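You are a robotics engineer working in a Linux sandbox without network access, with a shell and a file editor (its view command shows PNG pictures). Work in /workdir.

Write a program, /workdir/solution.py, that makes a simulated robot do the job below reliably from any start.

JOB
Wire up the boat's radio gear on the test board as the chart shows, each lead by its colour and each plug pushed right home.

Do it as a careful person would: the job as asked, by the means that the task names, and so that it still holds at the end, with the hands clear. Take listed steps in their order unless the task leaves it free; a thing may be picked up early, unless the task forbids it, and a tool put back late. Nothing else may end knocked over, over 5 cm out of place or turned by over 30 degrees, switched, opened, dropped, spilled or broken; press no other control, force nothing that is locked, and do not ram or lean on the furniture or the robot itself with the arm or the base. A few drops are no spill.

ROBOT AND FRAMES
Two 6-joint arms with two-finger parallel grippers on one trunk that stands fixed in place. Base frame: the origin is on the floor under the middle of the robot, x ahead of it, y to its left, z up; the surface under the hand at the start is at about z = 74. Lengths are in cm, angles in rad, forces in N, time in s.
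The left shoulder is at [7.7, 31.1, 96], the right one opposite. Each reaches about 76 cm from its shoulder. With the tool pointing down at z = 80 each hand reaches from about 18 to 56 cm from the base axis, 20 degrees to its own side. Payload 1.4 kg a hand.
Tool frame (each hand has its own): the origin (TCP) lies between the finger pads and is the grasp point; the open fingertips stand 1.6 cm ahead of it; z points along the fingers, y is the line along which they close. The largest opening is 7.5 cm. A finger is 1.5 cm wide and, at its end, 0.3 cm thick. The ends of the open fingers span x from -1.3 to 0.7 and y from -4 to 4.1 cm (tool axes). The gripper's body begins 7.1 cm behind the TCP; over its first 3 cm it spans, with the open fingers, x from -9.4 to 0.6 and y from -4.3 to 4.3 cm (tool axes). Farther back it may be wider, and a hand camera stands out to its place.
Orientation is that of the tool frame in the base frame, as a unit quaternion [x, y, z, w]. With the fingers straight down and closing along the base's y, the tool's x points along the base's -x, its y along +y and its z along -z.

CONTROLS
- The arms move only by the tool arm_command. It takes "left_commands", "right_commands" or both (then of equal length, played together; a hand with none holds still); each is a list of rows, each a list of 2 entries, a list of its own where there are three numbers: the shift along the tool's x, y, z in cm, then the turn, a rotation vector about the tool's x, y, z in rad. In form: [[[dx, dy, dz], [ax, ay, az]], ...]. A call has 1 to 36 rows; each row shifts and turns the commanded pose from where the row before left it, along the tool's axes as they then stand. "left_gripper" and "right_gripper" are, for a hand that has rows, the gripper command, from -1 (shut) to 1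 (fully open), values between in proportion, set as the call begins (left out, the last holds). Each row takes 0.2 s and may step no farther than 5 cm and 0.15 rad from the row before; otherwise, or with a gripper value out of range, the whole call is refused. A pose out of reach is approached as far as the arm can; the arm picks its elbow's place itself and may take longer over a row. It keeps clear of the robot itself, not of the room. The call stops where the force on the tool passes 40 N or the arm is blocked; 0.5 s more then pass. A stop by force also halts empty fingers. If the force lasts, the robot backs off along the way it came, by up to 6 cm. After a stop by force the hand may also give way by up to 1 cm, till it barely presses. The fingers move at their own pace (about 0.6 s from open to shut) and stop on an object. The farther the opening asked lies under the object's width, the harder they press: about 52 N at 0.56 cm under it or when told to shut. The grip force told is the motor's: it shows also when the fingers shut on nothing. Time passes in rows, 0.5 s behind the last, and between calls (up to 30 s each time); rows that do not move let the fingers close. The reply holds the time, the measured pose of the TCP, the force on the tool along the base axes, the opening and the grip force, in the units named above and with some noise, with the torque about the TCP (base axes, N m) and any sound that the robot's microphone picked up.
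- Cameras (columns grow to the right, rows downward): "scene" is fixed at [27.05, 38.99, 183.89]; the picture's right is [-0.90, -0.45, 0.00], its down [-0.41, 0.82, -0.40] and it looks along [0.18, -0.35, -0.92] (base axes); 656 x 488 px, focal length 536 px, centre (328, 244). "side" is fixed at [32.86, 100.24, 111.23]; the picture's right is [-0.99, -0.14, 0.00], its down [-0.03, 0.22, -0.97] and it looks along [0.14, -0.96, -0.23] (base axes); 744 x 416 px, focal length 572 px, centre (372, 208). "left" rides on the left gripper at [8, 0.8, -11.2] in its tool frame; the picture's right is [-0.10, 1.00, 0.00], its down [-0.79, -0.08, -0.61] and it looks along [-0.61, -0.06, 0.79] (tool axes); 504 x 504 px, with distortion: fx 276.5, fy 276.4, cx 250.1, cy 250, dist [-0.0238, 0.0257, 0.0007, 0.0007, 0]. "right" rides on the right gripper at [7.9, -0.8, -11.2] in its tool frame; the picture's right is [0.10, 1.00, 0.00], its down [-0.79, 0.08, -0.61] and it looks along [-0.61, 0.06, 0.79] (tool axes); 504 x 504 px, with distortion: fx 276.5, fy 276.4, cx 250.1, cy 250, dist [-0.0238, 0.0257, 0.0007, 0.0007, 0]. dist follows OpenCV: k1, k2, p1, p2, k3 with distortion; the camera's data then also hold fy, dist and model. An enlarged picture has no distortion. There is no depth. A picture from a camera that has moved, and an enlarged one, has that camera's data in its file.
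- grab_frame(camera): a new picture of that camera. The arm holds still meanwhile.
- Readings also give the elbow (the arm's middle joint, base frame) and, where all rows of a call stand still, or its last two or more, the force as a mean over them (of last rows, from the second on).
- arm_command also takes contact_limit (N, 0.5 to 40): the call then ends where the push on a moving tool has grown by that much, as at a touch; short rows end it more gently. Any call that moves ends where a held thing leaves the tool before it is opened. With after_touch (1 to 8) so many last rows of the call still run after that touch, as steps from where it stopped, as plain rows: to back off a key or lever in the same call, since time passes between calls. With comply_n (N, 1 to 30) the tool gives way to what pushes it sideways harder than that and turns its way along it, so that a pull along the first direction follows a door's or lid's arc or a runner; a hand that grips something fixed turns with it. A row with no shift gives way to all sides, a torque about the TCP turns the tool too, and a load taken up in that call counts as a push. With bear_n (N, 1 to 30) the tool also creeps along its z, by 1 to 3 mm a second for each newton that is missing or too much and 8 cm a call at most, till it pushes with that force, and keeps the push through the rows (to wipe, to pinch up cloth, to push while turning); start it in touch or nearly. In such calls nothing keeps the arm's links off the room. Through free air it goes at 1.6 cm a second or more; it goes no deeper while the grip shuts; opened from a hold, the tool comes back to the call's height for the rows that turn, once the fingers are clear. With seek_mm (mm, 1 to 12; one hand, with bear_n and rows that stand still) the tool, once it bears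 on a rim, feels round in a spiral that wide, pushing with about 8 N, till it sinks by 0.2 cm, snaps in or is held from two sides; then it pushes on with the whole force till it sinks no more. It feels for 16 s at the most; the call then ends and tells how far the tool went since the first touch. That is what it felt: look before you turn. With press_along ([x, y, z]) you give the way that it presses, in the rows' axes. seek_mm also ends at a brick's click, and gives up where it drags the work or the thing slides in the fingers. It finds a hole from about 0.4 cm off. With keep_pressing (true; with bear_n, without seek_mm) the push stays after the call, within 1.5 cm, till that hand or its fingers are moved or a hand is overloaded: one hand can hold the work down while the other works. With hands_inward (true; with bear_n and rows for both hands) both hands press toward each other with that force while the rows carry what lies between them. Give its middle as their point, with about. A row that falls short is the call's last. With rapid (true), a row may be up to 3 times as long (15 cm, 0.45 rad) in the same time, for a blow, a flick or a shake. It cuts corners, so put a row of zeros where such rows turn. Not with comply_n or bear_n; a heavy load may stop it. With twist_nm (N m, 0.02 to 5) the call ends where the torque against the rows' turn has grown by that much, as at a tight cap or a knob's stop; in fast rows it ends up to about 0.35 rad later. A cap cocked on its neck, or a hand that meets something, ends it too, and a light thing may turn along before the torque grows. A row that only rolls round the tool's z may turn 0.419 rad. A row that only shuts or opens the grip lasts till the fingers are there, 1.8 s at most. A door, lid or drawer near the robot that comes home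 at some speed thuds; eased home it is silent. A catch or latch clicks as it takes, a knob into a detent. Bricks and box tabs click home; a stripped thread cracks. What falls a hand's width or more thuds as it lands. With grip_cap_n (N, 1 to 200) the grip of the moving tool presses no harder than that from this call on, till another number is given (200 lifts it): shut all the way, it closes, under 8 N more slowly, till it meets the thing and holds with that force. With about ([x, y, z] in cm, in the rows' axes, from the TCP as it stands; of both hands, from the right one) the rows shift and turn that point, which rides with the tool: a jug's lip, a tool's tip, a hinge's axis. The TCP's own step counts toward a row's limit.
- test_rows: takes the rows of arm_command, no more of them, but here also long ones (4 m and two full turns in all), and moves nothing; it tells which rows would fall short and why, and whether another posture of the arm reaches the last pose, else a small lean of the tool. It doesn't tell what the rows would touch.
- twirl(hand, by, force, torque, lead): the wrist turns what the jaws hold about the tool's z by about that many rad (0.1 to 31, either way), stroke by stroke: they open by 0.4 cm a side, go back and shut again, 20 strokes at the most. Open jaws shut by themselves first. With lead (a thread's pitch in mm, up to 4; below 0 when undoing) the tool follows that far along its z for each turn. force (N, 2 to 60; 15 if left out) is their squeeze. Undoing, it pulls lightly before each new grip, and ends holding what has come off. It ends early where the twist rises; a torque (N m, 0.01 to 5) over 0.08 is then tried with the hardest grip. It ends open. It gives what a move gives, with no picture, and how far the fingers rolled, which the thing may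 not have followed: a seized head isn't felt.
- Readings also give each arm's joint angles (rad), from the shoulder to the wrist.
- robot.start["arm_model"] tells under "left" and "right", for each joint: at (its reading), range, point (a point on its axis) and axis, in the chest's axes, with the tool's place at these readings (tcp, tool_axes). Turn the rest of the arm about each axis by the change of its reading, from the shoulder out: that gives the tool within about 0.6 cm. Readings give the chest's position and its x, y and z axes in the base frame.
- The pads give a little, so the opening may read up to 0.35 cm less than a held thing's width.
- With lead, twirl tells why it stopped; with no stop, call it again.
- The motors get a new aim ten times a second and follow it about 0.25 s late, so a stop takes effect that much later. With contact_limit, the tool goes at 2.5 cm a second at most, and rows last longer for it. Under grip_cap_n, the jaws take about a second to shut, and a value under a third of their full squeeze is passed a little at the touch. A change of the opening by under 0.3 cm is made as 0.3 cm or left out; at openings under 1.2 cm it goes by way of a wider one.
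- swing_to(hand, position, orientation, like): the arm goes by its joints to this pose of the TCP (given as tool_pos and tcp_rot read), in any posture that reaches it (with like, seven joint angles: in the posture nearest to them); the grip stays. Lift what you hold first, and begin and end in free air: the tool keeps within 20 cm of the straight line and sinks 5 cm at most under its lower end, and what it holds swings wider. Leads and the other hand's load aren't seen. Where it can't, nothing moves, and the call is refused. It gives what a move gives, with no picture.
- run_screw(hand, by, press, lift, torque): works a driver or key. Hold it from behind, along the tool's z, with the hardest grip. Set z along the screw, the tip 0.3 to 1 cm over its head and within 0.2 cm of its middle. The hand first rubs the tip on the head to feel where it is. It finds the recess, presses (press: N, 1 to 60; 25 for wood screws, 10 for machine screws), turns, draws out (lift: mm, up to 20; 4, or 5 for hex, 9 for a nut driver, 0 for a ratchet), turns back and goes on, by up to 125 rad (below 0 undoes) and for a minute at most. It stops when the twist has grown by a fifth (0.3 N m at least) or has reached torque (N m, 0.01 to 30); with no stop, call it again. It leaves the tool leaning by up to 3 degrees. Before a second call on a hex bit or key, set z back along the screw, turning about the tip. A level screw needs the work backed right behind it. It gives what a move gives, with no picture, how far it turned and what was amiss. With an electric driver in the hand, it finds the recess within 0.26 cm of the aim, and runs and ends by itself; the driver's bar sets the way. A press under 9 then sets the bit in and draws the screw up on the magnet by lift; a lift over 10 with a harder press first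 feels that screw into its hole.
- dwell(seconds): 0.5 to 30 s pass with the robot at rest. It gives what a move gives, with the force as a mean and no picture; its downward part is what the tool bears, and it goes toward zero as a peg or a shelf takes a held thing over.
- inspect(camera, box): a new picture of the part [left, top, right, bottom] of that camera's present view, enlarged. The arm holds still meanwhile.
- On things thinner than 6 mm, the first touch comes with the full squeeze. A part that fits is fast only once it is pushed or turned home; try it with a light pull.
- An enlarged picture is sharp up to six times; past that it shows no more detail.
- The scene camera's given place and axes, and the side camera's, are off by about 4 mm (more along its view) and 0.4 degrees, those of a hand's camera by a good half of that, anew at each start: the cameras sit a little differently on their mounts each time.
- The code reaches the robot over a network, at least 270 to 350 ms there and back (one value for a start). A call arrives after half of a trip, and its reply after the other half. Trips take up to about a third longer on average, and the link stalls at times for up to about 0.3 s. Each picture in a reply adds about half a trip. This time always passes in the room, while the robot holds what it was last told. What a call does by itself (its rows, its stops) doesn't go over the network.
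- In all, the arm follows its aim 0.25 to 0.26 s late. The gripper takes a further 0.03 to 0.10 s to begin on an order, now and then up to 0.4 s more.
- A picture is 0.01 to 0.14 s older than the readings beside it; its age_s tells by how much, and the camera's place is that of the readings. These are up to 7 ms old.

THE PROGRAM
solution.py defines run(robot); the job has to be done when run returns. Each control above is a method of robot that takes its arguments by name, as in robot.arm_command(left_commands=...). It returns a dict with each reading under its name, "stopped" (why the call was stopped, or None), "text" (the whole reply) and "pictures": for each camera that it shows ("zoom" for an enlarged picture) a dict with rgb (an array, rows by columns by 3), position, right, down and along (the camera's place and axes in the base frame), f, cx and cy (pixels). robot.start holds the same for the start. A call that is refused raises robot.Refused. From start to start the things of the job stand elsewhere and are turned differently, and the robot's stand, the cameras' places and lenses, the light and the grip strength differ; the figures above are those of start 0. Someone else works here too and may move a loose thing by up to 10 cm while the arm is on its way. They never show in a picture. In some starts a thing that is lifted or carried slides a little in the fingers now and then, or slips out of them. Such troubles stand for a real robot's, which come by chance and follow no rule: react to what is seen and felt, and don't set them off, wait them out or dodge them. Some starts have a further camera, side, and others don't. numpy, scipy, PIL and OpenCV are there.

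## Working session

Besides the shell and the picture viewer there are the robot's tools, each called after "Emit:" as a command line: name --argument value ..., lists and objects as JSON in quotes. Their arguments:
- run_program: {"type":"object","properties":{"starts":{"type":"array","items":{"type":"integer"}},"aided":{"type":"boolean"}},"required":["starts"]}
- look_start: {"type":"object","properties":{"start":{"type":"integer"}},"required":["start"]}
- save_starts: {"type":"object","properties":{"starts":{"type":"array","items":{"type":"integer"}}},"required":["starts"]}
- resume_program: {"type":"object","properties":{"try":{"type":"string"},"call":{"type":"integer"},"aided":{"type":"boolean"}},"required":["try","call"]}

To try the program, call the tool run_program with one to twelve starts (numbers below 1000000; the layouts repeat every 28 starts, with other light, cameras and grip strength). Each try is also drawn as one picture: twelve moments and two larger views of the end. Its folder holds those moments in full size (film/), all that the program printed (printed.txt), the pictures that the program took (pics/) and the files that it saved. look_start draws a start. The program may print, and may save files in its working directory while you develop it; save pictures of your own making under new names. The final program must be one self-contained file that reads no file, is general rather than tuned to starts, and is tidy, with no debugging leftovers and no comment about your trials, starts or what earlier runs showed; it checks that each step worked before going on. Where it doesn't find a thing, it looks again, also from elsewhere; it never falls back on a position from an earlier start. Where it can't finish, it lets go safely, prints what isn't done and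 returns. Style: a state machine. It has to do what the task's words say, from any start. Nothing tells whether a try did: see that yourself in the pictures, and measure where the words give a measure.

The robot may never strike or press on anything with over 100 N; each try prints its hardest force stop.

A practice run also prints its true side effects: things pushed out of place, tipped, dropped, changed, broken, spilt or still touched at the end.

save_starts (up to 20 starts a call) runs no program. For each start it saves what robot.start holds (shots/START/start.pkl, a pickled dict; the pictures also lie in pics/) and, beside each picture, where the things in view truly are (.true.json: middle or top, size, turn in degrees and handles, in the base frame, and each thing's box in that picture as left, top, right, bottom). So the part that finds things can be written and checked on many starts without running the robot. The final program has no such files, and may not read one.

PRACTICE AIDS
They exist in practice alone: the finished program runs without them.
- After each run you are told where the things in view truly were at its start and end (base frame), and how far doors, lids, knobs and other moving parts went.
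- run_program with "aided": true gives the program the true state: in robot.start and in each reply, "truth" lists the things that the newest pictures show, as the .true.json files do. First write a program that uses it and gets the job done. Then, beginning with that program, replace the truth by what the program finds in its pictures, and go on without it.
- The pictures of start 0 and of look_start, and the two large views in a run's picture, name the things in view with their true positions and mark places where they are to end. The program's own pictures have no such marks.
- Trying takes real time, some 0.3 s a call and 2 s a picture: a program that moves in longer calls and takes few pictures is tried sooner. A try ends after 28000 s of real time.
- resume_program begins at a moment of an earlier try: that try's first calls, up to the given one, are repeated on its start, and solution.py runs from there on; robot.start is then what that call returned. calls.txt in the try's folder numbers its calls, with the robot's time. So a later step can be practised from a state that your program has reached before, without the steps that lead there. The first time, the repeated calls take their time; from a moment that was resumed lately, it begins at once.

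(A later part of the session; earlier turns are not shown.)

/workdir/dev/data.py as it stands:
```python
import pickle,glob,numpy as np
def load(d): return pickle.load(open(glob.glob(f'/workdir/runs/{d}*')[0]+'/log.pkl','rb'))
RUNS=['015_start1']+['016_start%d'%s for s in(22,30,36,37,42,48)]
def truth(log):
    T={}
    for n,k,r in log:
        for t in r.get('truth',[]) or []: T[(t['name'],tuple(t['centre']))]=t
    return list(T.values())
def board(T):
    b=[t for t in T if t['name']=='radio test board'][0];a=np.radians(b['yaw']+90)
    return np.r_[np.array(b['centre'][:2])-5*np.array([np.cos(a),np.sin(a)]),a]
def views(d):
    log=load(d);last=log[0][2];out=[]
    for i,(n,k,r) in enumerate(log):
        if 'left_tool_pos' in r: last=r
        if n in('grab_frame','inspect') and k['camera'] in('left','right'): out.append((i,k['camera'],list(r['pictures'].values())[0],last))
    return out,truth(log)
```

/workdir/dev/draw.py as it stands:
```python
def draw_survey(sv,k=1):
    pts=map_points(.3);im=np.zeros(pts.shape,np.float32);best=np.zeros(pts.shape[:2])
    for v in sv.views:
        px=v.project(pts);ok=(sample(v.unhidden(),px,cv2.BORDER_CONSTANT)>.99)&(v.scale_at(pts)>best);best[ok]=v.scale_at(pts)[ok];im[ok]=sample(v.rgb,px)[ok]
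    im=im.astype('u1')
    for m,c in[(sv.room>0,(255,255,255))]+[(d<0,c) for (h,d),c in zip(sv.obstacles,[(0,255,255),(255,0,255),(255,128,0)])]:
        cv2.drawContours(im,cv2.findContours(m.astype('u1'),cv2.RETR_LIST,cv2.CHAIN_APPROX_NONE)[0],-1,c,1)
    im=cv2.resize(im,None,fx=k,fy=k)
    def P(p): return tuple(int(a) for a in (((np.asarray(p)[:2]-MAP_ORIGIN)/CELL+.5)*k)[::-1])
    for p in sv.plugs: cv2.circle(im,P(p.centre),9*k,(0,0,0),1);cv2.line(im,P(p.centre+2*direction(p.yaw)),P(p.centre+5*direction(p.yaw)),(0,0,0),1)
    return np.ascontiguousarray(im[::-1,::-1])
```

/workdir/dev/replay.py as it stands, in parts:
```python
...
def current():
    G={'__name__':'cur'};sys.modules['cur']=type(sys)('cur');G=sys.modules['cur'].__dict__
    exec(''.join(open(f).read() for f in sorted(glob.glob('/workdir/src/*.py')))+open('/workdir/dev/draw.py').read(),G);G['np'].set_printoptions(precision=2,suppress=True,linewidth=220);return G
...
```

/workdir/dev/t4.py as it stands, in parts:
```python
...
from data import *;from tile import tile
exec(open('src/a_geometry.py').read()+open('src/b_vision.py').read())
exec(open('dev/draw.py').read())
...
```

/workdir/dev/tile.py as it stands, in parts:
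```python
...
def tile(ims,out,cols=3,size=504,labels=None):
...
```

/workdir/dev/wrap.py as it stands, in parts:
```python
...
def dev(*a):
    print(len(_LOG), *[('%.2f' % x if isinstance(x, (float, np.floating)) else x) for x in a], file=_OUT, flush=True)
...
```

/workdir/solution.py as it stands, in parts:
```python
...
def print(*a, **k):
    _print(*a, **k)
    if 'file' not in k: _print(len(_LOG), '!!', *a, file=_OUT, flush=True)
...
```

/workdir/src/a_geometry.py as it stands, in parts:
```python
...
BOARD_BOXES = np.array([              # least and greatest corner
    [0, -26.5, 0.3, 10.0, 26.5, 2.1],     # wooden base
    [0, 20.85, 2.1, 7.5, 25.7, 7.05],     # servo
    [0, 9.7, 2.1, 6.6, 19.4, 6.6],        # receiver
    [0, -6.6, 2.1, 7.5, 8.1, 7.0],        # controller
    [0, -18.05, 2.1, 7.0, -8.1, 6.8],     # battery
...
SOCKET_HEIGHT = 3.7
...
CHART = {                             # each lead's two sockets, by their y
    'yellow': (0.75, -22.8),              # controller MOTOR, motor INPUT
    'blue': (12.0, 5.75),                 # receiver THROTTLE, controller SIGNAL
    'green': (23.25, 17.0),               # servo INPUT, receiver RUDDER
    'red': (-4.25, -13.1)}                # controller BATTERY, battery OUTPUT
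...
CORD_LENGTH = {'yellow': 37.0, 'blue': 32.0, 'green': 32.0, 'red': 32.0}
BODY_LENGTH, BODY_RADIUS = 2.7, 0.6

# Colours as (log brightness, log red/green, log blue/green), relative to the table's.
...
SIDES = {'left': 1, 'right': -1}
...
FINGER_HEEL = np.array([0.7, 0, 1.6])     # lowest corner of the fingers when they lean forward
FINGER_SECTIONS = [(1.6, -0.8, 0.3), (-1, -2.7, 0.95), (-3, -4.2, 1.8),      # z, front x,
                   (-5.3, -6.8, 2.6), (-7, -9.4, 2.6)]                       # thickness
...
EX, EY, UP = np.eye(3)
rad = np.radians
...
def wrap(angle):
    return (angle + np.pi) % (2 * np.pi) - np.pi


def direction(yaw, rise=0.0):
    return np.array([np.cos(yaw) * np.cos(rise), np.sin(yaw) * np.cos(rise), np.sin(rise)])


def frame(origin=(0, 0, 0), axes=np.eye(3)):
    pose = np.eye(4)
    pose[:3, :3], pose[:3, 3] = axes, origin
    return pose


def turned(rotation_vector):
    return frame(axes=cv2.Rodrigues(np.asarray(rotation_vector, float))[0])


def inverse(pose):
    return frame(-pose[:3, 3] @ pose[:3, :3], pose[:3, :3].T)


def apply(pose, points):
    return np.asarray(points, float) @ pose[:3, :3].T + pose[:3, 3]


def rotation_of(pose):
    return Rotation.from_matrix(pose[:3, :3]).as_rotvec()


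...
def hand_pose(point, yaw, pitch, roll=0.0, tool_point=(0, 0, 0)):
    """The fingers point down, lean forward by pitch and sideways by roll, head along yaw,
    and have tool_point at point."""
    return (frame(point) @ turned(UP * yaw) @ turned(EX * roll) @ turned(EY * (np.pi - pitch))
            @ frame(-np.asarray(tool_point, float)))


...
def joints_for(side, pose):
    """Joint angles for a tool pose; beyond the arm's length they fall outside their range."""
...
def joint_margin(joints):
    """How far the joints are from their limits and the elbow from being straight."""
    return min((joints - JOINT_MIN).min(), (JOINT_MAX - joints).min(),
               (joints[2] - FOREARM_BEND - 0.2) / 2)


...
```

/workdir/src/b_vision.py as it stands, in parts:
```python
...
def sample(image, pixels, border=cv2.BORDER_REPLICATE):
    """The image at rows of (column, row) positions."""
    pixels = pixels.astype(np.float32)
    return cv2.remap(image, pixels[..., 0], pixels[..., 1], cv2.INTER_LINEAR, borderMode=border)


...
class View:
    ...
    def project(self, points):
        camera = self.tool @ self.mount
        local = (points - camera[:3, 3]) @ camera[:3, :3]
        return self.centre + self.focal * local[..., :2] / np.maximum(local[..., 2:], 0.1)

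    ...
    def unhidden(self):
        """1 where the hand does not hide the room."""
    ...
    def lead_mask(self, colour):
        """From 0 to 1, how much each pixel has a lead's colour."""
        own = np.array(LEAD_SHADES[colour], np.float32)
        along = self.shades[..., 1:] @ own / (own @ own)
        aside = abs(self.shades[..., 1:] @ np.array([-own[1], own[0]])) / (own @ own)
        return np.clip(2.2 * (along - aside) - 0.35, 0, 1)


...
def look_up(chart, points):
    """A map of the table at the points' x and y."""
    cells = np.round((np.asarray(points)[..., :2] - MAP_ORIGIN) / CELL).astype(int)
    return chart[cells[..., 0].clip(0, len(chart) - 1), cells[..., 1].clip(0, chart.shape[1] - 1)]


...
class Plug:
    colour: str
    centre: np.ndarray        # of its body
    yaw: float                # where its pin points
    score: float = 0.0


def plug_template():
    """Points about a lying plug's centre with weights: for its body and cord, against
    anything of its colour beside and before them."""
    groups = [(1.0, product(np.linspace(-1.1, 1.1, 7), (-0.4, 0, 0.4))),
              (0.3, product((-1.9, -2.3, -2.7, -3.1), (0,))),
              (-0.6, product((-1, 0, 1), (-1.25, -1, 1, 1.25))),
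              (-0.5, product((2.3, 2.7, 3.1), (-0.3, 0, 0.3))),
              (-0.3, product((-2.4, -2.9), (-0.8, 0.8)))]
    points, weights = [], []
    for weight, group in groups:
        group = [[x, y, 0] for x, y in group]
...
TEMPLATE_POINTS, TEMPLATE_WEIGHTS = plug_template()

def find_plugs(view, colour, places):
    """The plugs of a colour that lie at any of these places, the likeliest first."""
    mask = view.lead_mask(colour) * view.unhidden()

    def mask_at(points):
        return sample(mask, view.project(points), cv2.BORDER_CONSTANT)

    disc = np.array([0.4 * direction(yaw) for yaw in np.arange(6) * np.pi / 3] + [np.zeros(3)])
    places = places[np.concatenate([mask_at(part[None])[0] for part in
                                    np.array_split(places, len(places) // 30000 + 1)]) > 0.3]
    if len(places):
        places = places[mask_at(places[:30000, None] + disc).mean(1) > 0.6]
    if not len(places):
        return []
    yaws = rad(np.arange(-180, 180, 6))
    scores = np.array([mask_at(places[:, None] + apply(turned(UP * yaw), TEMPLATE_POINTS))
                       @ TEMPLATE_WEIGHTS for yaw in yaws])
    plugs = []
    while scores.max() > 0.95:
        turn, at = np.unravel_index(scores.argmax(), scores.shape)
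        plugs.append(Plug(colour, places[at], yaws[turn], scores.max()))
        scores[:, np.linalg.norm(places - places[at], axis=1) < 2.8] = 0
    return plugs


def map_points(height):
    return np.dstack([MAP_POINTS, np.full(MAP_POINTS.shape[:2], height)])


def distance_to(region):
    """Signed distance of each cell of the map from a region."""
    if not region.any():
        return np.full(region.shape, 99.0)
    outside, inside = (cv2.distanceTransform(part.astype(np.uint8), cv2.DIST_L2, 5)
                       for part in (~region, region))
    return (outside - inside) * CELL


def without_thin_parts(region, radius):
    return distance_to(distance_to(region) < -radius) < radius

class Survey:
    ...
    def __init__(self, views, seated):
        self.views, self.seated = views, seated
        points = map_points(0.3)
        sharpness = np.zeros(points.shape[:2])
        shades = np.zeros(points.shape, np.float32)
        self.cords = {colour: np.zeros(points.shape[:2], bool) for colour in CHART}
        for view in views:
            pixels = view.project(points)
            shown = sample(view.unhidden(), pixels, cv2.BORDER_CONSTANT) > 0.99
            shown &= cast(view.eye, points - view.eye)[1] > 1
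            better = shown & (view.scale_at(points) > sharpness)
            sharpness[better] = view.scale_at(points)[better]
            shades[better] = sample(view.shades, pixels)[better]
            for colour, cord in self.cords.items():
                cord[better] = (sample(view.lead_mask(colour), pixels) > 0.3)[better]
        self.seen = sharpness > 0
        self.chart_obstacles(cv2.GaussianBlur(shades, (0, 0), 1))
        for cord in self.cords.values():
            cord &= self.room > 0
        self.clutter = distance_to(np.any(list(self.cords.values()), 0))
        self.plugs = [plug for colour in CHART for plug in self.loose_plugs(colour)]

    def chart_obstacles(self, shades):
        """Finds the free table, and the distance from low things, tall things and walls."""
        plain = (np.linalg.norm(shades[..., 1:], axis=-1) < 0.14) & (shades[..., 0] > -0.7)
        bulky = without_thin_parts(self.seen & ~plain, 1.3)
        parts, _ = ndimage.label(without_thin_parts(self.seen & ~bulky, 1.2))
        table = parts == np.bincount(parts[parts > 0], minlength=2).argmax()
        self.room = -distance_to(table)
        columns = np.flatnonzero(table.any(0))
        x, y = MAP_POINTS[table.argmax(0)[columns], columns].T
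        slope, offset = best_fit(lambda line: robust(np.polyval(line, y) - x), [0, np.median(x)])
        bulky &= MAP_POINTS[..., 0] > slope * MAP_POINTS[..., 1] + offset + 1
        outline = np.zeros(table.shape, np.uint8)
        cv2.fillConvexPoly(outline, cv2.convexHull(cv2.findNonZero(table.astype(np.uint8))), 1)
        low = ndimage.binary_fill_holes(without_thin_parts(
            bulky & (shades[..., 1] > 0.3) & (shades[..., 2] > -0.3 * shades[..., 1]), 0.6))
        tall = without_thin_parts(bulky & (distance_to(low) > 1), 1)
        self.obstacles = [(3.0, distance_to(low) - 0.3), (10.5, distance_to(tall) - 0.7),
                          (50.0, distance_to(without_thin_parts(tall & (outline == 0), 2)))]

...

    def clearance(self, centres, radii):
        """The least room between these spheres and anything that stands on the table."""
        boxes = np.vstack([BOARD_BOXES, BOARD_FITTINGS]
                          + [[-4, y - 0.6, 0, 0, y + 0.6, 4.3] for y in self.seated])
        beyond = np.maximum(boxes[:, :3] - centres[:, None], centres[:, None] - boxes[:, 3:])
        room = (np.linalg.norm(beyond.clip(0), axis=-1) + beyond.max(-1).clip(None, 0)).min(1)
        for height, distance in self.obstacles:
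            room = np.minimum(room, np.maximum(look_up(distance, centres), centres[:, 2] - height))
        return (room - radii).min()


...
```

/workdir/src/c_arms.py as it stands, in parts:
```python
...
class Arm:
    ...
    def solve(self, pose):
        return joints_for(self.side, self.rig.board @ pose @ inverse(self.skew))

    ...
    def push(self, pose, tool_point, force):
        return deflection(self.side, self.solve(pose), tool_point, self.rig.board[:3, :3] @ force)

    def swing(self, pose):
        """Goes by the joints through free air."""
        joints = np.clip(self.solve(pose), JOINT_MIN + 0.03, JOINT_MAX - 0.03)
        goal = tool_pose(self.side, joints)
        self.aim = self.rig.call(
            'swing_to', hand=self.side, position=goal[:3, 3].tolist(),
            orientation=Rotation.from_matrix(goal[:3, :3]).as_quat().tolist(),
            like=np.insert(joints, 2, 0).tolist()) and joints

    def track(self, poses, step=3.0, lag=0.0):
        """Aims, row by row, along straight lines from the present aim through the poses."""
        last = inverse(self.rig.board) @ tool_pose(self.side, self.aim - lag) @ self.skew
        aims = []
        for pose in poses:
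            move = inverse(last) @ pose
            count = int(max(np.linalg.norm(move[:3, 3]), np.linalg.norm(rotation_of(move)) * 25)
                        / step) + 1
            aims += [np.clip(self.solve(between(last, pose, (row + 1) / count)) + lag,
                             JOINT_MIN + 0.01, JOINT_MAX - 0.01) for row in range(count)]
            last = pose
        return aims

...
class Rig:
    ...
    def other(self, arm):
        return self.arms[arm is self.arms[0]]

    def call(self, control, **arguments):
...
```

View /workdir/runs/019_start23/film.png

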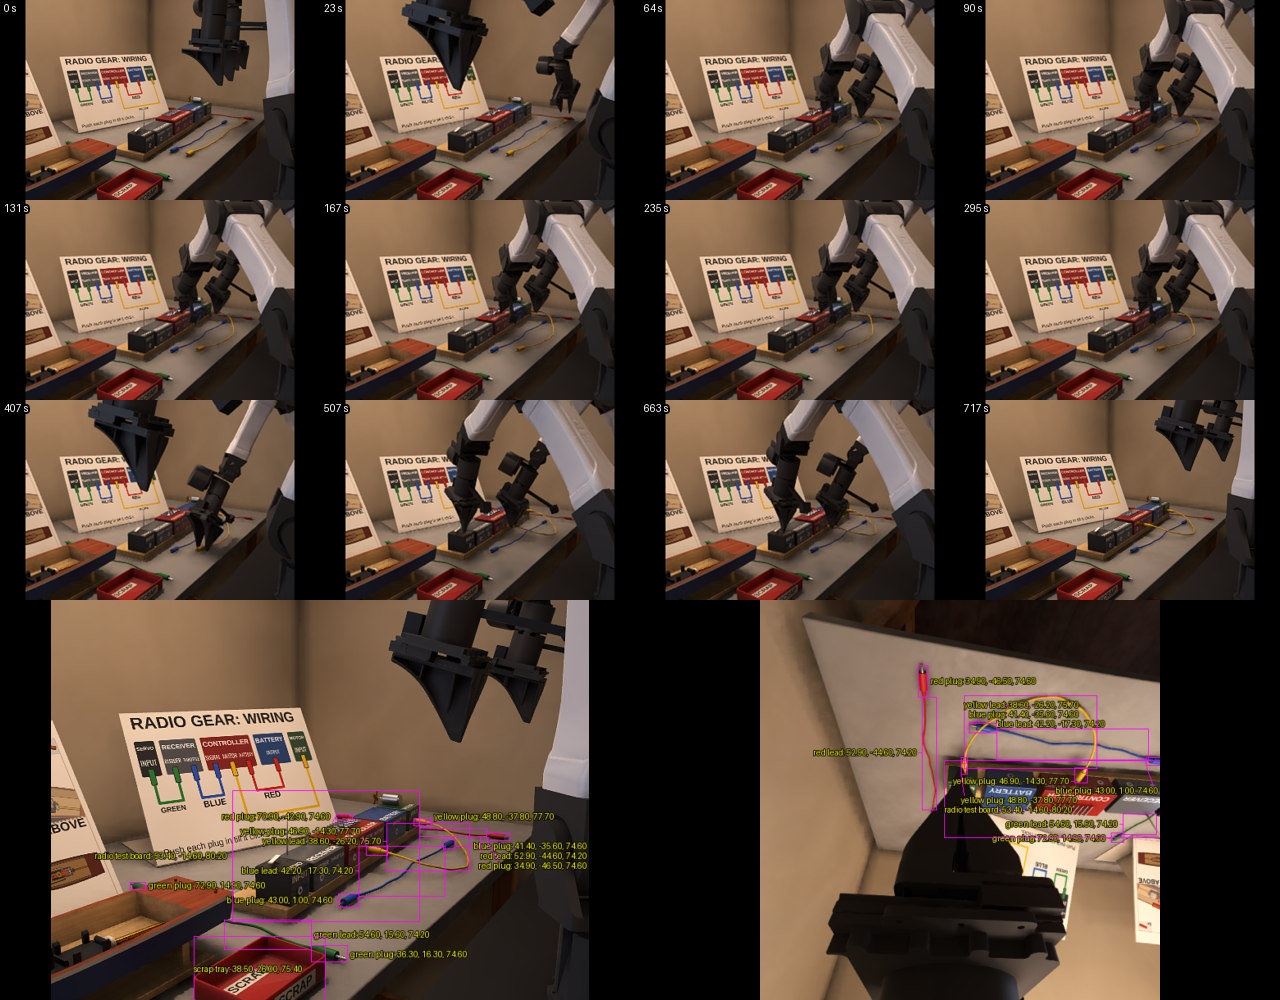

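```bash
cd /workdir && tail -n +131 runs/019_start23/dev.txt | grep -v -E ' (run|hold|ring|CAP|enter|feel) ' | cut -c1-240; cat runs/019_start23/printed.txt | tail -20; cat dev/tile.py
```

```text
173 == push_home real 384 t 354.50
174 push 13 [ 0.33 -0.    0.11]  [ 1.08 -0.6  -0.11]
175 push 17 [0.39 0.01 0.11]  [ 1.18 -0.62 -0.13]
176 heard snap
176 push 21 [ 1.5  -0.13  0.11] snap [ 1.23 -0.71 -0.13]
176 == let_go real 402 t 372.90
180 == look_over real 407 t 380.50
184 view left 0.82
187 view right 0.83
187 board [ 48.53 -14.7 ] 4.41 skews [-0.34 -0.09 -0.12  1.   -1.87 -3.76] [ 0.05  0.08 -0.02 -0.74 -1.06 -0.38]
187 plugs y(-10.8,11.0,66|1.24) b(-4.0,16.6,78|1.27) g(-9.4,32.4,174|1.21) r(-15.8,-30.4,-180|1.26) seated [-22.8]
187 == choose real 414 t 388.50
187 TASK yellow [-10.8  11. ] 66.00 right [35.  0.  0.] False 3.20 cost 0.08 socket 0.75 None
187 == take real 414 t 388.50
193 camera shift None
193 hover 1.30 [-0.43 -0.03  0.08] [4.58 1.76] 0.87
194 above [ 0.07 -0.2   0.24]
195 above [-0.07  0.16 -0.05]
196 down [-0.05 -0.07 -0.02] [-2.7, -3.1, 9.5]
197 shut [-0.06  0.13 -0.02] 1.10
199 == carry real 426 t 410.90
200 == sight_socket real 431 t 415.60
201 gate 0.61 [0.23 0.12 0.01] [-0.55  0.54  0.44]
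202 == steady_board real 433 t 415.60
205 holder [-0.08 -0.1  -0.16] [ 2.   23.05  7.05]
205 == approach real 438 t 423.10
207 first [-3.26  0.13  0.22]
208 == line_up real 443 t 426.70
333 == push_home real 716 t 689.80
334 push 13 [0.38 0.01 0.06]  [ 0.33 -0.08 -0.16]
335 heard snap
335 push 17 [0.81 0.02 0.05] snap [ 0.33 -0.07 -0.16]
335 == let_go real 726 t 700.40
339 == look_over real 732 t 708.00
343 view left 0.78
346 view right 0.78
346 board [ 48.91 -14.82] 3.77 skews [-0.34 -0.31 -0.2   0.88 -2.08 -3.17] [ 0.    0.26 -0.18 -0.26 -0.67  0.47]
346 plugs b(-4.2,15.4,78|1.16) g(-9.4,32.4,174|1.21) r(-15.8,-30.4,-180|1.26) seated [-22.8, 0.75]
346 == choose real 737 t 716.20
346 END real 737
import sys,pickle,numpy as np,cv2
from PIL import Image
def tile(ims,out,cols=3,size=504,labels=None):
    L=[]
    for i,im in enumerate(ims):
        im=np.ascontiguousarray(im)
        k=size/max(im.shape[:2]); im=cv2.resize(im,None,fx=k,fy=k,interpolation=cv2.INTER_AREA if k<1 else cv2.INTER_CUBIC)
        c=np.zeros((size,size,3),np.uint8);c[:im.shape[0],:im.shape[1]]=im[:size,:size]
        if labels: cv2.putText(c,str(labels[i]),(4,18),0,.6,(255,255,0),2)
        L.append(c)
    while len(L)%cols: L.append(L[0]*0)
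    Image.fromarray(np.vstack([np.hstack(L[i:i+cols]) for i in range(0,len(L),cols)])).save(out)
if __name__=='__main__':
    log=pickle.load(open(sys.argv[1]+'/log.pkl','rb'))
    sel=[int(x) for x in sys.argv[2:]]
    ims=[];lab=[]
    for i,(n,k,r) in enumerate(log):
        if i==0 or (sel and i not in sel): continue
        for c,p in r.get('pictures',{}).items(): ims.append(p['rgb']);lab.append(f'{i} {k.get("camera")}')
    tile(ims,'v/t.png',4 if len(ims)>6 else 3,labels=lab)
```

```bash
cd /workdir && ls -la --time-style=full-iso runs/016_*/log.pkl runs/016_*/solution.py | awk '{print $7,$9}'; python - <<'E'
import sys;sys.path.insert(0,'dev')
from data import *;from tile import tile
from PIL import Image
log=load('019')
ims=[]
for i in (343,346):
    n,k,r=log[i];print(n,k,list(r.keys())[:30] if i==343 else '',r.get('right_grip_width'),log[i-1][2]['right_grip_width'],log[i-1][2]['left_grip_width'])
    p=list(r['pictures'].values())[0];print({a:b for a,b in p.items() if a!='rgb'});ims.append(p['rgb'])
ims.append(np.array(Image.open('runs/019_start23/map02.png')))
tile(ims,'v/t.png',3)
E
```

```text
00:35:32.342586783 runs/016_start22/log.pkl
00:35:24.888672336 runs/016_start22/solution.py
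00:35:33.780322336 runs/016_start30/log.pkl
00:35:26.246442715 runs/016_start30/solution.py
00:35:44.651362918 runs/016_start36/log.pkl
00:35:38.467510976 runs/016_start36/solution.py
00:35:45.147275118 runs/016_start37/log.pkl
00:35:38.352380913 runs/016_start37/solution.py
00:35:32.378586784 runs/016_start42/log.pkl
00:35:24.710543076 runs/016_start42/solution.py
00:35:32.322586782 runs/016_start48/log.pkl
00:35:25.140589301 runs/016_start48/solution.py
grab_frame {'camera': 'left'} ['stopped', 'text', 'taken', 'pictures'] None 0.0 0.0
{'position': array([ 15.44,   7.84, 110.29]), 'right': array([0.0939, 0.9954, 0.0179]), 'down': array([ 0.6243, -0.0729,  0.7779]), 'along': array([ 0.7756, -0.0619, -0.6282]), 'f': 276.5, 'cx': 250.1, 'cy': 250.0, 'fy': 276.4, 'dist': array([-0.0238,  0.0257,  0.0007,  0.0007,  0.    ]), 'model': 'radial', 'age_s': 0.041}
grab_frame {'camera': 'right'}  None 0.0 0.0
{'position': array([ 18.94, -41.78, 109.37]), 'right': array([-0.1374,  0.9896, -0.0417]), 'down': array([0.6166, 0.1184, 0.7784]), 'along': array([ 0.7752,  0.0812, -0.6265]), 'f': 276.5, 'cx': 250.1, 'cy': 250.0, 'fy': 276.4, 'dist': array([-0.0238,  0.0257,  0.0007,  0.0007,  0.    ]), 'model': 'radial', 'age_s': 0.035}
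```

View /workdir/v/t.png

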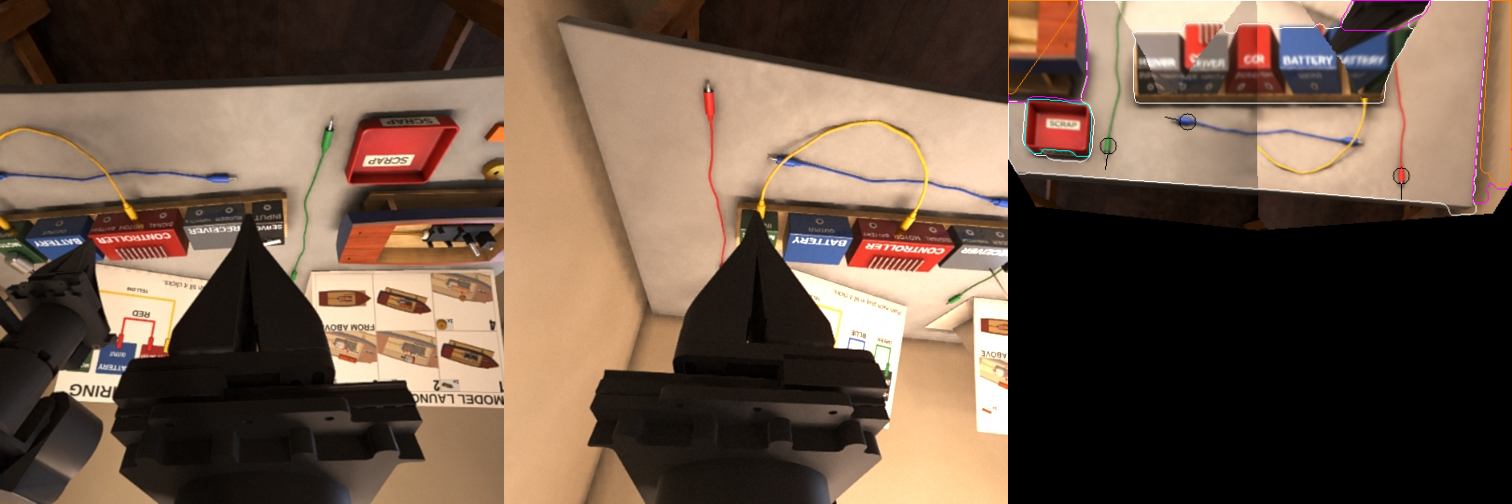

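```bash
cd /workdir
python - <<'E'
import sys;sys.path.insert(0,'dev')
from replay import *
G=current();globals().update({k:v for k,v in G.items() if not k.startswith('__')})
for p in (0,10,20,35,50):
  print('pitch',p)
  for y in (15,25,35):
    row=[]
    for z in (75,85,95,100,105,110,115):
        xs=[x for x in range(8,70) if joint_margin(joints_for('left',hand_pose([x,y,z],0,rad(p))))>.1]
        row.append('%d:%s'%(z,(xs[0],xs[-1]) if xs else None))
    print('  y',y,*row)
for p in (10,20):
  print('headings pitch',p)
  for x in (30,36,42):
    row=[]
    for y in (35,25,15,5,-5,-15):
        hs=[h for h in range(-180,181,3) if joint_margin(joints_for('left',hand_pose([x,y,75.5],rad(h),rad(p))))>.1]
        row.append('%d:%s'%(y,(hs[0],hs[-1]) if hs else None))
    print('  x',x,*row)
E
```

```text
pitch 0
  y 15 75:(8, 51) 85:(8, 50) 95:(8, 42) 100:(15, 32) 105:None 110:None 115:None
  y 25 75:(14, 53) 85:(8, 52) 95:(11, 45) 100:(21, 35) 105:None 110:None 115:None
  y 35 75:(14, 53) 85:(8, 52) 95:(11, 45) 100:(21, 35) 105:None 110:None 115:None
pitch 10
  y 15 75:(8, 56) 85:(8, 54) 95:(8, 50) 100:(12, 44) 105:None 110:None 115:None
  y 25 75:(18, 58) 85:(8, 56) 95:(11, 52) 100:(17, 47) 105:None 110:None 115:None
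  y 35 75:(18, 58) 85:(8, 56) 95:(11, 52) 100:(17, 47) 105:None 110:None 115:None
pitch 20
  y 15 75:(8, 60) 85:(8, 58) 95:(8, 54) 100:(12, 51) 105:(20, 45) 110:None 115:None
  y 25 75:(22, 62) 85:(8, 60) 95:(12, 56) 100:(15, 53) 105:(21, 48) 110:None 115:None
  y 35 75:(22, 62) 85:(8, 60) 95:(12, 56) 100:(15, 53) 105:(21, 48) 110:None 115:None
pitch 35
  y 15 75:(8, 66) 85:(8, 65) 95:(8, 61) 100:(14, 58) 105:(18, 55) 110:(23, 50) 115:None
  y 25 75:(29, 68) 85:(11, 67) 95:(14, 63) 100:(16, 61) 105:(18, 57) 110:(21, 53) 115:(29, 46)
  y 35 75:(29, 68) 85:(11, 67) 95:(14, 63) 100:(16, 61) 105:(18, 57) 110:(21, 53) 115:(29, 46)
pitch 50
  y 15 75:(12, 69) 85:(12, 69) 95:(13, 68) 100:(16, 66) 105:(19, 63) 110:(21, 59) 115:(25, 53)
  y 25 75:(34, 69) 85:(15, 69) 95:(17, 69) 100:(18, 68) 105:(19, 65) 110:(20, 61) 115:(22, 56)
  y 35 75:(34, 69) 85:(15, 69) 95:(17, 69) 100:(18, 68) 105:(19, 65) 110:(20, 61) 115:(22, 56)
headings pitch 10
  x 30 35:(-102, 126) 25:(-126, 102) 15:(-144, 81) 5:(-159, 66) -5:(-168, 57) -15:(-174, 51)
  x 36 35:(-105, 123) 25:(-123, 105) 15:(-138, 87) 5:(-153, 72) -5:(-162, 63) -15:None
  x 42 35:(-105, 120) 25:(-120, 105) 15:(-135, 90) 5:(-147, 78) -5:(-156, 69) -15:None
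headings pitch 20
  x 30 35:(-93, 117) 25:(-117, 93) 15:(-138, 75) 5:(-153, 60) -5:(-162, 51) -15:(-168, 45)
  x 36 35:(-96, 117) 25:(-117, 96) 15:(-135, 81) 5:(-147, 69) -5:(-156, 57) -15:(-120, 9)
  x 42 35:(-99, 114) 25:(-114, 99) 15:(-129, 84) 5:(-141, 72) -5:(-153, 63) -15:None
```

```bash
cd /workdir && cp -r src /tmp/src_ctx2 && python - <<'E'
import re
p='src/b_vision.py';s=open(p).read()

s=s.replace('''    score: float = 0.0


def plug_template''','''    score: float = 0.0

    @property
    def tail(self):
        """Where the cord comes out."""
        return self.centre - (BODY_LENGTH / 2 + RELIEF_LENGTH) * direction(self.yaw)


def seated_plug(colour, socket):
    return Plug(colour, np.array([-BODY_LENGTH / 2, socket, SOCKET_HEIGHT]), 0.0)


def plug_template''')

a=s.index('def find_plugs(');b=s.index('def map_points(')
s=s[:a]+'''def find_plugs(view, colour, places):
    """The plugs of a colour that lie at any of these places, the likeliest first. Other
    cords may run across them."""
    own = view.lead_mask(colour) * view.unhidden()
    others = np.max([view.lead_mask(other) for other in CHART if other != colour], 0)
    covered = np.clip(own + 0.75 * cv2.dilate(others, np.ones((3, 3))) * view.unhidden(), 0, 1)

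    def at(mask, points):
        return sample(mask, view.project(points), cv2.BORDER_CONSTANT)

    disc = np.array([0.4 * direction(yaw) for yaw in np.arange(6) * np.pi / 3] + [np.zeros(3)])
    places = places[np.concatenate([at(covered, part[None])[0] for part in
                                    np.array_split(places, len(places) // 30000 + 1)]) > 0.3]
    if len(places):
        around = places[:30000, None] + disc
        places = places[:30000][(at(covered, around).mean(1) > 0.6) & (at(own, around).mean(1) > 0.1)]
    if not len(places):
        return []
    yaws, wanted = rad(np.arange(-180, 180, 6)), TEMPLATE_WEIGHTS.clip(0)
    scores = np.zeros((len(yaws), len(places)))
    for row, yaw in zip(scores, yaws):
        points = places[:, None] + apply(turned(UP * yaw), TEMPLATE_POINTS)
        shown = at(own, points)
        row += at(covered, points) @ wanted + shown @ (TEMPLATE_WEIGHTS - wanted)
        row *= shown @ wanted > 0.6
    plugs = []
    while scores.max() > 0.95:
        turn, place = np.unravel_index(scores.argmax(), scores.shape)
        plugs.append(Plug(colour, places[place], yaws[turn], scores.max()))
        scores[:, np.linalg.norm(places - places[place], axis=1) < 2.8] = 0
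    return plugs


def find_cord(view, piece):
    """The stretch of cord nearest to where this one is expected; None if there is none."""
    mask = view.lead_mask(piece.colour) * view.unhidden()
    offsets, turns = np.arange(-2.5, 2.51, 0.05), np.arange(-0.5, 0.51, 0.05)
    centres = piece.centre + np.outer(offsets, direction(piece.yaw + np.pi / 2))
    scores = np.array([sample(mask, view.project(
        centres[:, None] - UP * (BODY_RADIUS - CORD_RADIUS)
        + np.outer(np.linspace(-1.5, 1.5, 15), direction(piece.yaw + turn))),
        cv2.BORDER_CONSTANT).mean(1) for turn in turns])
    scores = ndimage.gaussian_filter(scores, 1.5) - 0.04 * abs(offsets)
    turn, offset = np.unravel_index(scores.argmax(), scores.shape)
    if scores.max() > 0.4:
        return Plug(piece.colour, centres[offset], piece.yaw + turns[turn], scores.max())


'''+s[b:]

s=s.replace('''        self.views, self.seated = views, seated
        points = map_points(0.3)''','''        self.views = views
        self.seated = {socket: colour for socket, colour in seated.items()
                       if self.shows_seated(colour, socket)}
        points = map_points(0.3)''')
s=s.replace('''        self.clutter = distance_to(np.any(list(self.cords.values()), 0))
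''','')
s=s.replace('''    def chart_obstacles(self, shades):''','''    def shows_seated(self, colour, socket):
        """False if the views that have this socket in them show no plug in it."""
        body = seated_plug(colour, socket).centre + np.outer(np.linspace(-1.3, 0.7, 9), EX)
        shown = []
        for view in self.views:
            pixels = view.project(body + np.outer([-0.4, 0, 0.4], EY)[:, None])
            if sample(view.unhidden(), pixels, cv2.BORDER_CONSTANT).min() > 0.99:
                shown.append(sample(view.lead_mask(colour), pixels).mean(1).max())
        dev('seated?', colour, socket, np.array(shown))  # dev
        return max(shown, default=1) > 0.3

    def chart_obstacles(self, shades):''')
s=s.replace('''    def clearance(self, centres, radii):''','''    def clutter(self, colour):
        """The map of distances from the other leads."""
        return distance_to(np.any([cord for other, cord in self.cords.items() if other != colour], 0))

    def trace_cord(self, plug):
        """Points a cm apart along a plug's cord, as far as it can be followed."""
        masks = [cv2.dilate(view.lead_mask(plug.colour) * view.unhidden(), np.ones((3, 3)))
                 for view in self.views]
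        turns = np.linspace(-0.45, 0.45, 9)
        paths, yaws, gains = plug.tail[None, None], np.array([plug.yaw + np.pi]), np.zeros((1, 1))
        for step in range(1, int(CORD_LENGTH[plug.colour])):
            parents = np.repeat(np.arange(len(paths)), len(turns))
            bends = np.tile(turns, len(paths))
            yaws = yaws[parents] + bends
            points = paths[parents, -1] + np.stack([np.cos(yaws), np.sin(yaws), 0 * yaws], 1)
            points[:, 2] = np.interp(step, (2, 12), (plug.centre[2], CORD_RADIUS))
            shown = np.max([sample(mask, view.project(points[None]), cv2.BORDER_CONSTANT)[0]
                            for mask, view in zip(masks, self.views)], 0)
            shown *= (look_up(self.room, points) > -0.3) | (step < 6)
            retraced = (np.linalg.norm(paths[parents, :-3] - points[:, None], axis=2) < 0.8).any(1)
            totals = gains[parents, -1] + shown * ~retraced - 0.35 - 0.8 * bends ** 2
            order = np.argsort(-totals)
            cells = np.round(np.c_[points[order, :2] / 0.3, yaws[order] / 0.2])
            kept = order[np.sort(np.unique(cells, axis=0, return_index=True)[1])[:300]]
            paths = np.concatenate([paths[parents[kept]], points[kept, None]], 1)
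            gains, yaws = np.c_[gains[parents[kept]], totals[kept]], yaws[kept]
        best, end = np.unravel_index(gains.argmax(), gains.shape)
        return paths[best, :end + 1]

    def clearance(self, centres, radii):''')
open(p,'w').write(s)

p='src/a_geometry.py';s=open(p).read()
s=s.replace("BODY_LENGTH, BODY_RADIUS = 2.7, 0.6\n","BODY_LENGTH, BODY_RADIUS, RELIEF_LENGTH, CORD_RADIUS = 2.7, 0.6, 0.9, 0.19\n")
open(p,'w').write(s)

p='src/c_arms.py';s=open(p).read()
s=s.replace('''        """Aims, row by row, along straight lines from the present aim through the poses."""''','''        """Aims, row by row, along straight lines from the present aim through the poses;
        step is the rows' length, for all lines or for each."""''')
s=s.replace('''        for pose in poses:
            move = inverse(last) @ pose
            count = int(max(np.linalg.norm(move[:3, 3]), np.linalg.norm(rotation_of(move)) * 25)
                        / step) + 1''','''        for pose, length in zip(poses, np.broadcast_to(step, len(poses))):
            move = inverse(last) @ pose
            count = int(max(np.linalg.norm(move[:3, 3]), np.linalg.norm(rotation_of(move)) * 25)
                        / length) + 1''')
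s=s.replace('''        self.aim = self.rig.call(
            'swing_to', hand=self.side, position=goal[:3, 3].tolist(),
            orientation=Rotation.from_matrix(goal[:3, :3]).as_quat().tolist(),
            like=np.insert(joints, 2, 0).tolist()) and joints''','''        self.rig.call('swing_to', hand=self.side, position=goal[:3, 3].tolist(),
                      orientation=Rotation.from_matrix(goal[:3, :3]).as_quat().tolist(),
                      like=np.insert(joints, 2, 0).tolist())
        self.aim = joints''')
open(p,'w').write(s)
E
cat > src/d_plan.py <<'E'
# ---------------------------------------------------------------------------- planning
HOVER = 4.5           # the hand looks at a plug from this far above its grip
CARRY_HEIGHT = 9.5
DRAW_HEIGHT = 30.0    # a plug lifted this high draws the other end of its lead
DRAW_REACH = 13.0     # to this far before it
GATE_GAP = 5.0        # the hand looks at the board with the pin this far from it
RUN_UP_GAP = 2.6      # the pin is lined up in runs from this far before the socket
READY_GAP = 0.7       # to this far
FAIR_COST = 4.0       # a plug that is more awkward than this is laid out anew first


def lifted(pose, height):
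    return frame(UP * height) @ pose


def shortfall(value, wanted):
    return np.maximum(0.0, 1 - value / wanted) ** 2


def hand_spheres(opening):
    """Centres and radii that cover the fingers, the gripper, its camera and the wrist."""
    spheres = [[x, sign * (opening / 2 + thick), z, 0] for z, front, thick in FINGER_SECTIONS
               for x in (front, (front + 0.7) / 2, 0.7) for sign in (1, -1)]
    spheres += [[x, y, -8.2, 1.1] for x in (-8.4, -4.4, -0.4) for y in (-3.4, 0, 3.4)]
    spheres += [[8, y, -11.2, 1.8] for y in (-0.8, 0.8)]
    spheres += [[-4.4, 0, z, 4.5] for z in (-13, -18, -23)]
    return np.array(spheres)


def room_for_hand(survey, pose, opening):
    spheres = hand_spheres(opening)
    return survey.clearance(apply(pose, spheres[:, :3]), spheres[:, 3])


@dataclass
class Grip:
    """A way to take something that lies on the table, the fingers' heels beside it."""
    arm: Arm
    pitch: float
    roll: float = 0.0
    twist: float = 0.0        # of the hand against the plug; the shutting fingers take it out
    backward: bool = False    # the hand heads toward the cord, not toward the pin
    opening: float = 3.2
    cost: float = 0.0

    def heading(self, yaw):
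        return wrap(yaw + np.pi * self.backward)

    def pose(self, centre, yaw):
        """The hand's pose for a plug with this centre and yaw."""
        depth = (BODY_RADIUS - 0.8 * abs(np.sin(self.roll))) / np.cos(self.roll)
        behind = 1 - 1.2 * self.pitch if self.backward else 0.7
        return (frame(centre) @ turned(UP * self.heading(yaw)) @ turned(EX * self.roll)
                @ hand_pose([-behind, 0, -depth], 0, self.pitch, tool_point=FINGER_HEEL))

    def onto(self, plug):
        return self.pose(plug.centre, plug.yaw + self.twist)


@dataclass
class Task:
    """To take a plug or a piece of its cord, and put it into a socket or down on a spot."""
    piece: Plug
    grip: Grip
    cost: float
    socket: float = None
    spot: Plug = None
    summit: np.ndarray = None     # where it is lifted to on the way, to draw the lead out
    by_cord: bool = False


def in_the_way(survey, plug, opening):
    """How much other leads, or the table's edge, are where the fingers come down."""
    across = apply(frame(plug.centre) @ turned(UP * plug.yaw),
                   [[x, y, 0] for x in np.arange(-1.2, 0.7, 0.2)
                    for y in np.arange(-opening / 2 - 0.4, opening / 2 + 0.5, 0.2)])
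    return (12 * sum(look_up(cord, across).mean() for colour, cord in survey.cords.items()
                     if colour != plug.colour) + 2 * np.mean(look_up(survey.room, across) < 0))


def grips_for(survey, plug, arm, backward, pitches, rolls):
    """The ways in which this arm can take this plug, the best first."""
    grips = []
    crowding = {opening: in_the_way(survey, plug, opening) for opening in (3.2, 2.4)}
    for pitch, roll, twist in product(pitches, rolls, (0, 12, -12, 24, -24)):
        for opening in (3.2, 2.4)[:1 + (abs(twist) < 20)]:
            grip = Grip(arm, rad(pitch), rad(roll), rad(twist), backward, opening)
            pose = grip.onto(plug)
            margin = arm.margin(pose, lifted(pose, CARRY_HEIGHT))
            if margin < 0.07:
                break
            room = room_for_hand(survey, pose, opening)
            if room > 0:
                grip.cost = (abs(pitch - pitches[0]) / 25 + (roll / 12) ** 2 + (twist / 20) ** 2
                             + (3.2 - opening) + 3 * shortfall(margin, 0.3)
                             + 4 * shortfall(room, 1.5) + crowding[opening])
                grips.append(grip)
    return sorted(grips, key=lambda grip: grip.cost)


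def socket_point(socket):
    return np.array([0, socket, SOCKET_HEIGHT])


def holding_pose(survey, arm, socket):
    """Where the shut fingers of this arm best press the board down while the other hand
    pushes at this socket: on a module's flat top, as upright as the arm's length allows."""
    shoulder = apply(inverse(arm.rig.board), [6, 30 * SIDES[arm.side], 96])
    options = []
    for box in BOARD_BOXES[1:]:
        for y, pitch in product(np.linspace(box[1] + 2.2, box[4] - 2.2, 4), range(20, 66, 5)):
            apart = (y - socket) * SIDES[arm.side]
            spot = np.array([1.8, y, box[5]])
            pose = hand_pose(spot, np.arctan2(*(spot - shoulder)[1::-1]), rad(pitch),
                             tool_point=FINGER_HEEL)
            if apart > 16 and arm.margin(pose, lifted(pose, 9)) > 0.12:
                room = room_for_hand(survey, lifted(pose, 1.5), 0)
                options.append((abs(apart - 22) / 6 + pitch / 20 + 5 * shortfall(room, 1.2), pose))
    return min(options, key=lambda option: option[0])[1] if options else None


def plugging_cost(survey, arm, pitch, socket):
    """How awkward it is for this arm to push a plug into this socket; infinite if it cannot."""
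    seat = Grip(arm, pitch).pose(socket_point(socket) - EX * BODY_LENGTH / 2, 0)
    pushing = arm.solve(seat) + arm.push(seat, FINGER_HEEL, 24 * EX)
    margin = min(arm.margin(seat, frame([-GATE_GAP - 2, 0, 6]) @ seat), joint_margin(pushing) + 0.1)
    if margin < 0.1 or holding_pose(survey, arm.rig.other(arm), socket) is None:
        return np.inf
    return 3 * shortfall(margin, 0.3) + 2 * (arm.solve(seat)[4] - np.pi / 2) ** 2


def route(grip, start, spot, summit=None):
    """The hand's poses on the way from where it took a piece to above a spot."""
    first, last = grip.heading(start.yaw + grip.twist), grip.heading(spot.yaw)
    origin, goal = start.centre + UP * CARRY_HEIGHT, spot.centre + UP * 6
    poses = [grip.pose(origin, first + np.pi * grip.backward)]
    lean = 0.0
    if summit is not None:
        origin, first, lean = summit, 0.0, rad(33) - grip.pitch
    for share in np.linspace(0, 1, 5):
        poses.append(grip.pose(origin + share * (goal - origin),
                               first + share * (last - first) + np.pi * grip.backward)
                     @ turned(-EY * lean * (1 - share)))
    return poses


class Lead:
    """What can be done next with one lead."""

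    def __init__(self, survey, rig, colour):
        self.survey, self.rig, self.colour = survey, rig, colour
        self.free = [socket for socket in CHART[colour] if socket not in survey.seated]
        self.seated = [seated_plug(colour, socket) for socket in CHART[colour]
                       if socket in survey.seated]
        self.plugs = [plug for plug in survey.plugs if plug.colour == colour]
        self.clutter = survey.clutter(colour)
        self.socket_costs = {(arm, pitch, socket): plugging_cost(survey, arm, rad(pitch), socket)
                             for arm, pitch, socket in product(rig.arms, (35, 42), self.free)}

    def mate(self, plug):
        """The plug at the other end of the cord, if it shows."""
        return next((other for other in self.seated + self.plugs if other is not plug), None)

    def summit(self, plug):
        """Where to lift a plug to if the other end of its lead lies far back beside the
        board, so that it is drawn out in front; else None."""
        if self.seated or plug.centre[0] > 0:
            return None
        cord, mate = self.survey.trace_cord(plug), self.mate(plug)
        if (mate.centre if mate else cord[-1])[0] < -2.5:
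            return None
        lanes = cord[np.argmin(abs(cord[:, 0])), 1] + np.arange(-6, 6.1, 0.5)
        xs = np.arange(-14, 5)
        room = look_up(self.survey.room, np.stack(np.meshgrid(xs, lanes), -1)).min(1)
        y = lanes[np.argmin(5 * shortfall(room, 5) + np.linspace(-0.6, 0.6, len(lanes)) ** 2)]
        return np.array([-20, y, DRAW_HEIGHT])

    def plugging_tasks(self, plug):
        """The ways to take a plug as it lies and put it into a free socket."""
        mate = self.mate(plug)
        if not self.seated and (plug.centre[0] > 0 or self.summit(plug) is not None):
            return
        for arm in self.rig.arms:
            grips = grips_for(self.survey, plug, arm, False, (35, 42), (0, 7, -7, 14, -14))
            for pitch, socket in product((35, 42), self.free):
                grip = next((grip for grip in grips if grip.pitch == rad(pitch)), None)
                if grip and np.isfinite(self.socket_costs[arm, pitch, socket]):
                    cost = grip.cost + self.socket_costs[arm, pitch, socket]
                    if mate and not self.seated:
                        span = np.linalg.norm(mate.centre - socket_point(socket))
                        cost += min(1.5, max(0, CORD_LENGTH[self.colour] - span) / 8)
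                    yield Task(plug, grip, cost, socket)

    def open_places(self):
        """Places where a plug would lie in the open, and how crowded each is."""
        places = map_points(BODY_RADIUS)[::7, ::7].reshape(-1, 3)
        room, clutter = look_up(self.survey.room, places), look_up(self.clutter, places)
        crowding = 8 * shortfall(room, 6) + 8 * shortfall(clutter, 3.5)
        for socket in self.survey.seated:
            crowding += 8 * shortfall(np.hypot((places[:, 0] + 8).clip(None, 0),
                                               places[:, 1] - socket), 4)
        kept = (places[:, 0] < -5) & (room > 3) & (crowding < 6)
        return places[kept], crowding[kept]

    def retaking_cost(self, spot):
        """How awkward it would be to plug from this spot."""
        costs = [np.inf]
        for arm in self.rig.arms:
            pose = Grip(arm, rad(35)).onto(spot)
            margin = arm.margin(pose)
            if margin > 0.07:
                costs.append(3 * shortfall(margin, 0.45)
                             + 4 * shortfall(room_for_hand(self.survey, pose, 3.2), 2.5)
                             + min(self.socket_costs[arm, 35, socket] for socket in self.free))
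        return min(costs)

    def laying_task(self, plug, grip, summit=None):
        """The best way to lay a plug, taken with this grip, where it is easy to take again:
        in the open, and with the cord neither taut nor in a heap."""
        mate = self.mate(plug) if summit is None else Plug(self.colour, summit + EX * DRAW_REACH, 0)
        places, crowding = self.open_places()
        yaws = rad(np.arange(-180, 180, 12))[:, None]
        turns = grip.heading(yaws) - grip.heading(plug.yaw + grip.twist)
        costs = crowding + 0.1 * turns ** 2
        if mate:
            chords = (places[:, :2] - mate.tail[:2]
                      - 2.25 * np.stack([np.cos(yaws), np.sin(yaws)], -1))
            leaving = wrap(np.arctan2(chords[..., 1], chords[..., 0]) - mate.yaw - np.pi)
            before = wrap(np.arctan2(*(plug.tail - mate.tail)[1::-1]) - mate.yaw - np.pi)
            curl = before + wrap(plug.yaw + grip.twist - before - mate.yaw - np.pi)
            bends = abs(np.array([leaving, curl + turns - leaving]))
            slack = (CORD_LENGTH[self.colour] - np.linalg.norm(chords, axis=-1)
                     - 3.5 * (bends - np.sin(bends.clip(0, np.pi))).sum(0))
            costs = costs + ((slack - 4) / 9) ** 2 + 99 * (slack < 2)
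            costs += 8 * shortfall(np.linalg.norm((places - mate.centre)[:, :2], axis=1), 9)
        else:
            costs = costs + np.linalg.norm(places - plug.centre, axis=1) / 5
        best = None
        for index in np.argsort(costs, None)[:2500]:
            turn, place = np.unravel_index(index, costs.shape)
            spot, cost = Plug(self.colour, places[place], yaws[turn, 0]), costs[turn, place]
            if cost > (best.cost - grip.cost if best else 20):
                break
            pose = grip.pose(spot.centre, spot.yaw)
            if grip.arm.margin(pose) > 0.08:
                cost += (grip.cost + self.retaking_cost(spot)
                         + 4 * shortfall(room_for_hand(self.survey, pose, 3.2), 2))
                if (cost < (best.cost if best else np.inf)
                        and grip.arm.margin(*route(grip, plug, spot, summit)) > 0.03):
                    best = Task(plug, grip, cost, spot=spot, summit=summit)
        return best

    def laying_tasks(self, plug):
        """The ways to take a plug from either end and lay it out anew."""
        summit = self.summit(plug)
        if not self.seated and plug.centre[0] > 0 and self.mate(plug):
            return
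        for arm, backward in product(self.rig.arms, (False, True)):
            grips = grips_for(self.survey, plug, arm, backward, (20, 10, 35),
                              (0, 7, -7, 14, -14, 21, -21))
            task = grips and self.laying_task(plug, grips[0], summit)
            if task:
                yield task

    def next_task(self):
        """Plugging if it is fairly easy, else whatever helps most."""
        tasks = [task for plug in self.plugs for task in self.plugging_tasks(plug)]
        if min([task.cost for task in tasks], default=np.inf) > FAIR_COST:
            for plug in self.plugs:
                for task in self.laying_tasks(plug):
                    task.cost = FAIR_COST + task.cost / 3
                    tasks.append(task)
        return min(tasks, key=lambda task: task.cost, default=None)


E
cat > dev/plan1.py <<'E'
"""plan on the surveys stored in runs: python dev/plan1.py 016_start22 ..."""
import sys,time;sys.path.insert(0,'/workdir/dev')
from replay import *
from data import views as _v
G=current();G['dev']=lambda *a:None;globals().update({k:v for k,v in G.items() if not k.startswith('__')})
E
sed -n 1,27p dev/t4.py
```

```text
import sys,time;sys.path.insert(0,'dev')
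from data import *;from tile import tile
exec(open('src/a_geometry.py').read()+open('src/b_vision.py').read())
exec(open('dev/draw.py').read())
np.set_printoptions(precision=2,suppress=True,linewidth=200)
def rd(r,h): return frame(r[h+'_tool_pos'],Rotation.from_quat(r[h+'_tcp_rot']).as_matrix())
def cam(p): return frame(p['position'],np.stack([p['right'],p['down'],p['along']],1))
ims=[]
for d in RUNS[:6]:
    V,T=views(d);S=load(d)[0][2];vs=[]
    for i,h,pic,r in V[:3]:
        tool=rd(r,h);mount=inverse(rd(S,h))@cam(S['pictures'][h]);B0=on_table(49,-5,0)
        v=View(pic,mount,inverse(B0)@tool,r[h+'_grip_width'],table_shade(pic['rgb']))
        search_board(v,16,.3);s=fit_board(v,v.tool,3);vs.append(v);print('%.2f'%s,end=' ')
    t=time.time();sv=Survey(vs,{});print(d,'%.1f'%(time.time()-t),[(p.colour[0],round(p.score,2)) for p in sv.plugs]);ims.append(draw_survey(sv))
from PIL import Image
Image.fromarray(np.vstack([np.hstack(ims[i:i+3]) for i in(0,3)])).save('v/t.png')
```

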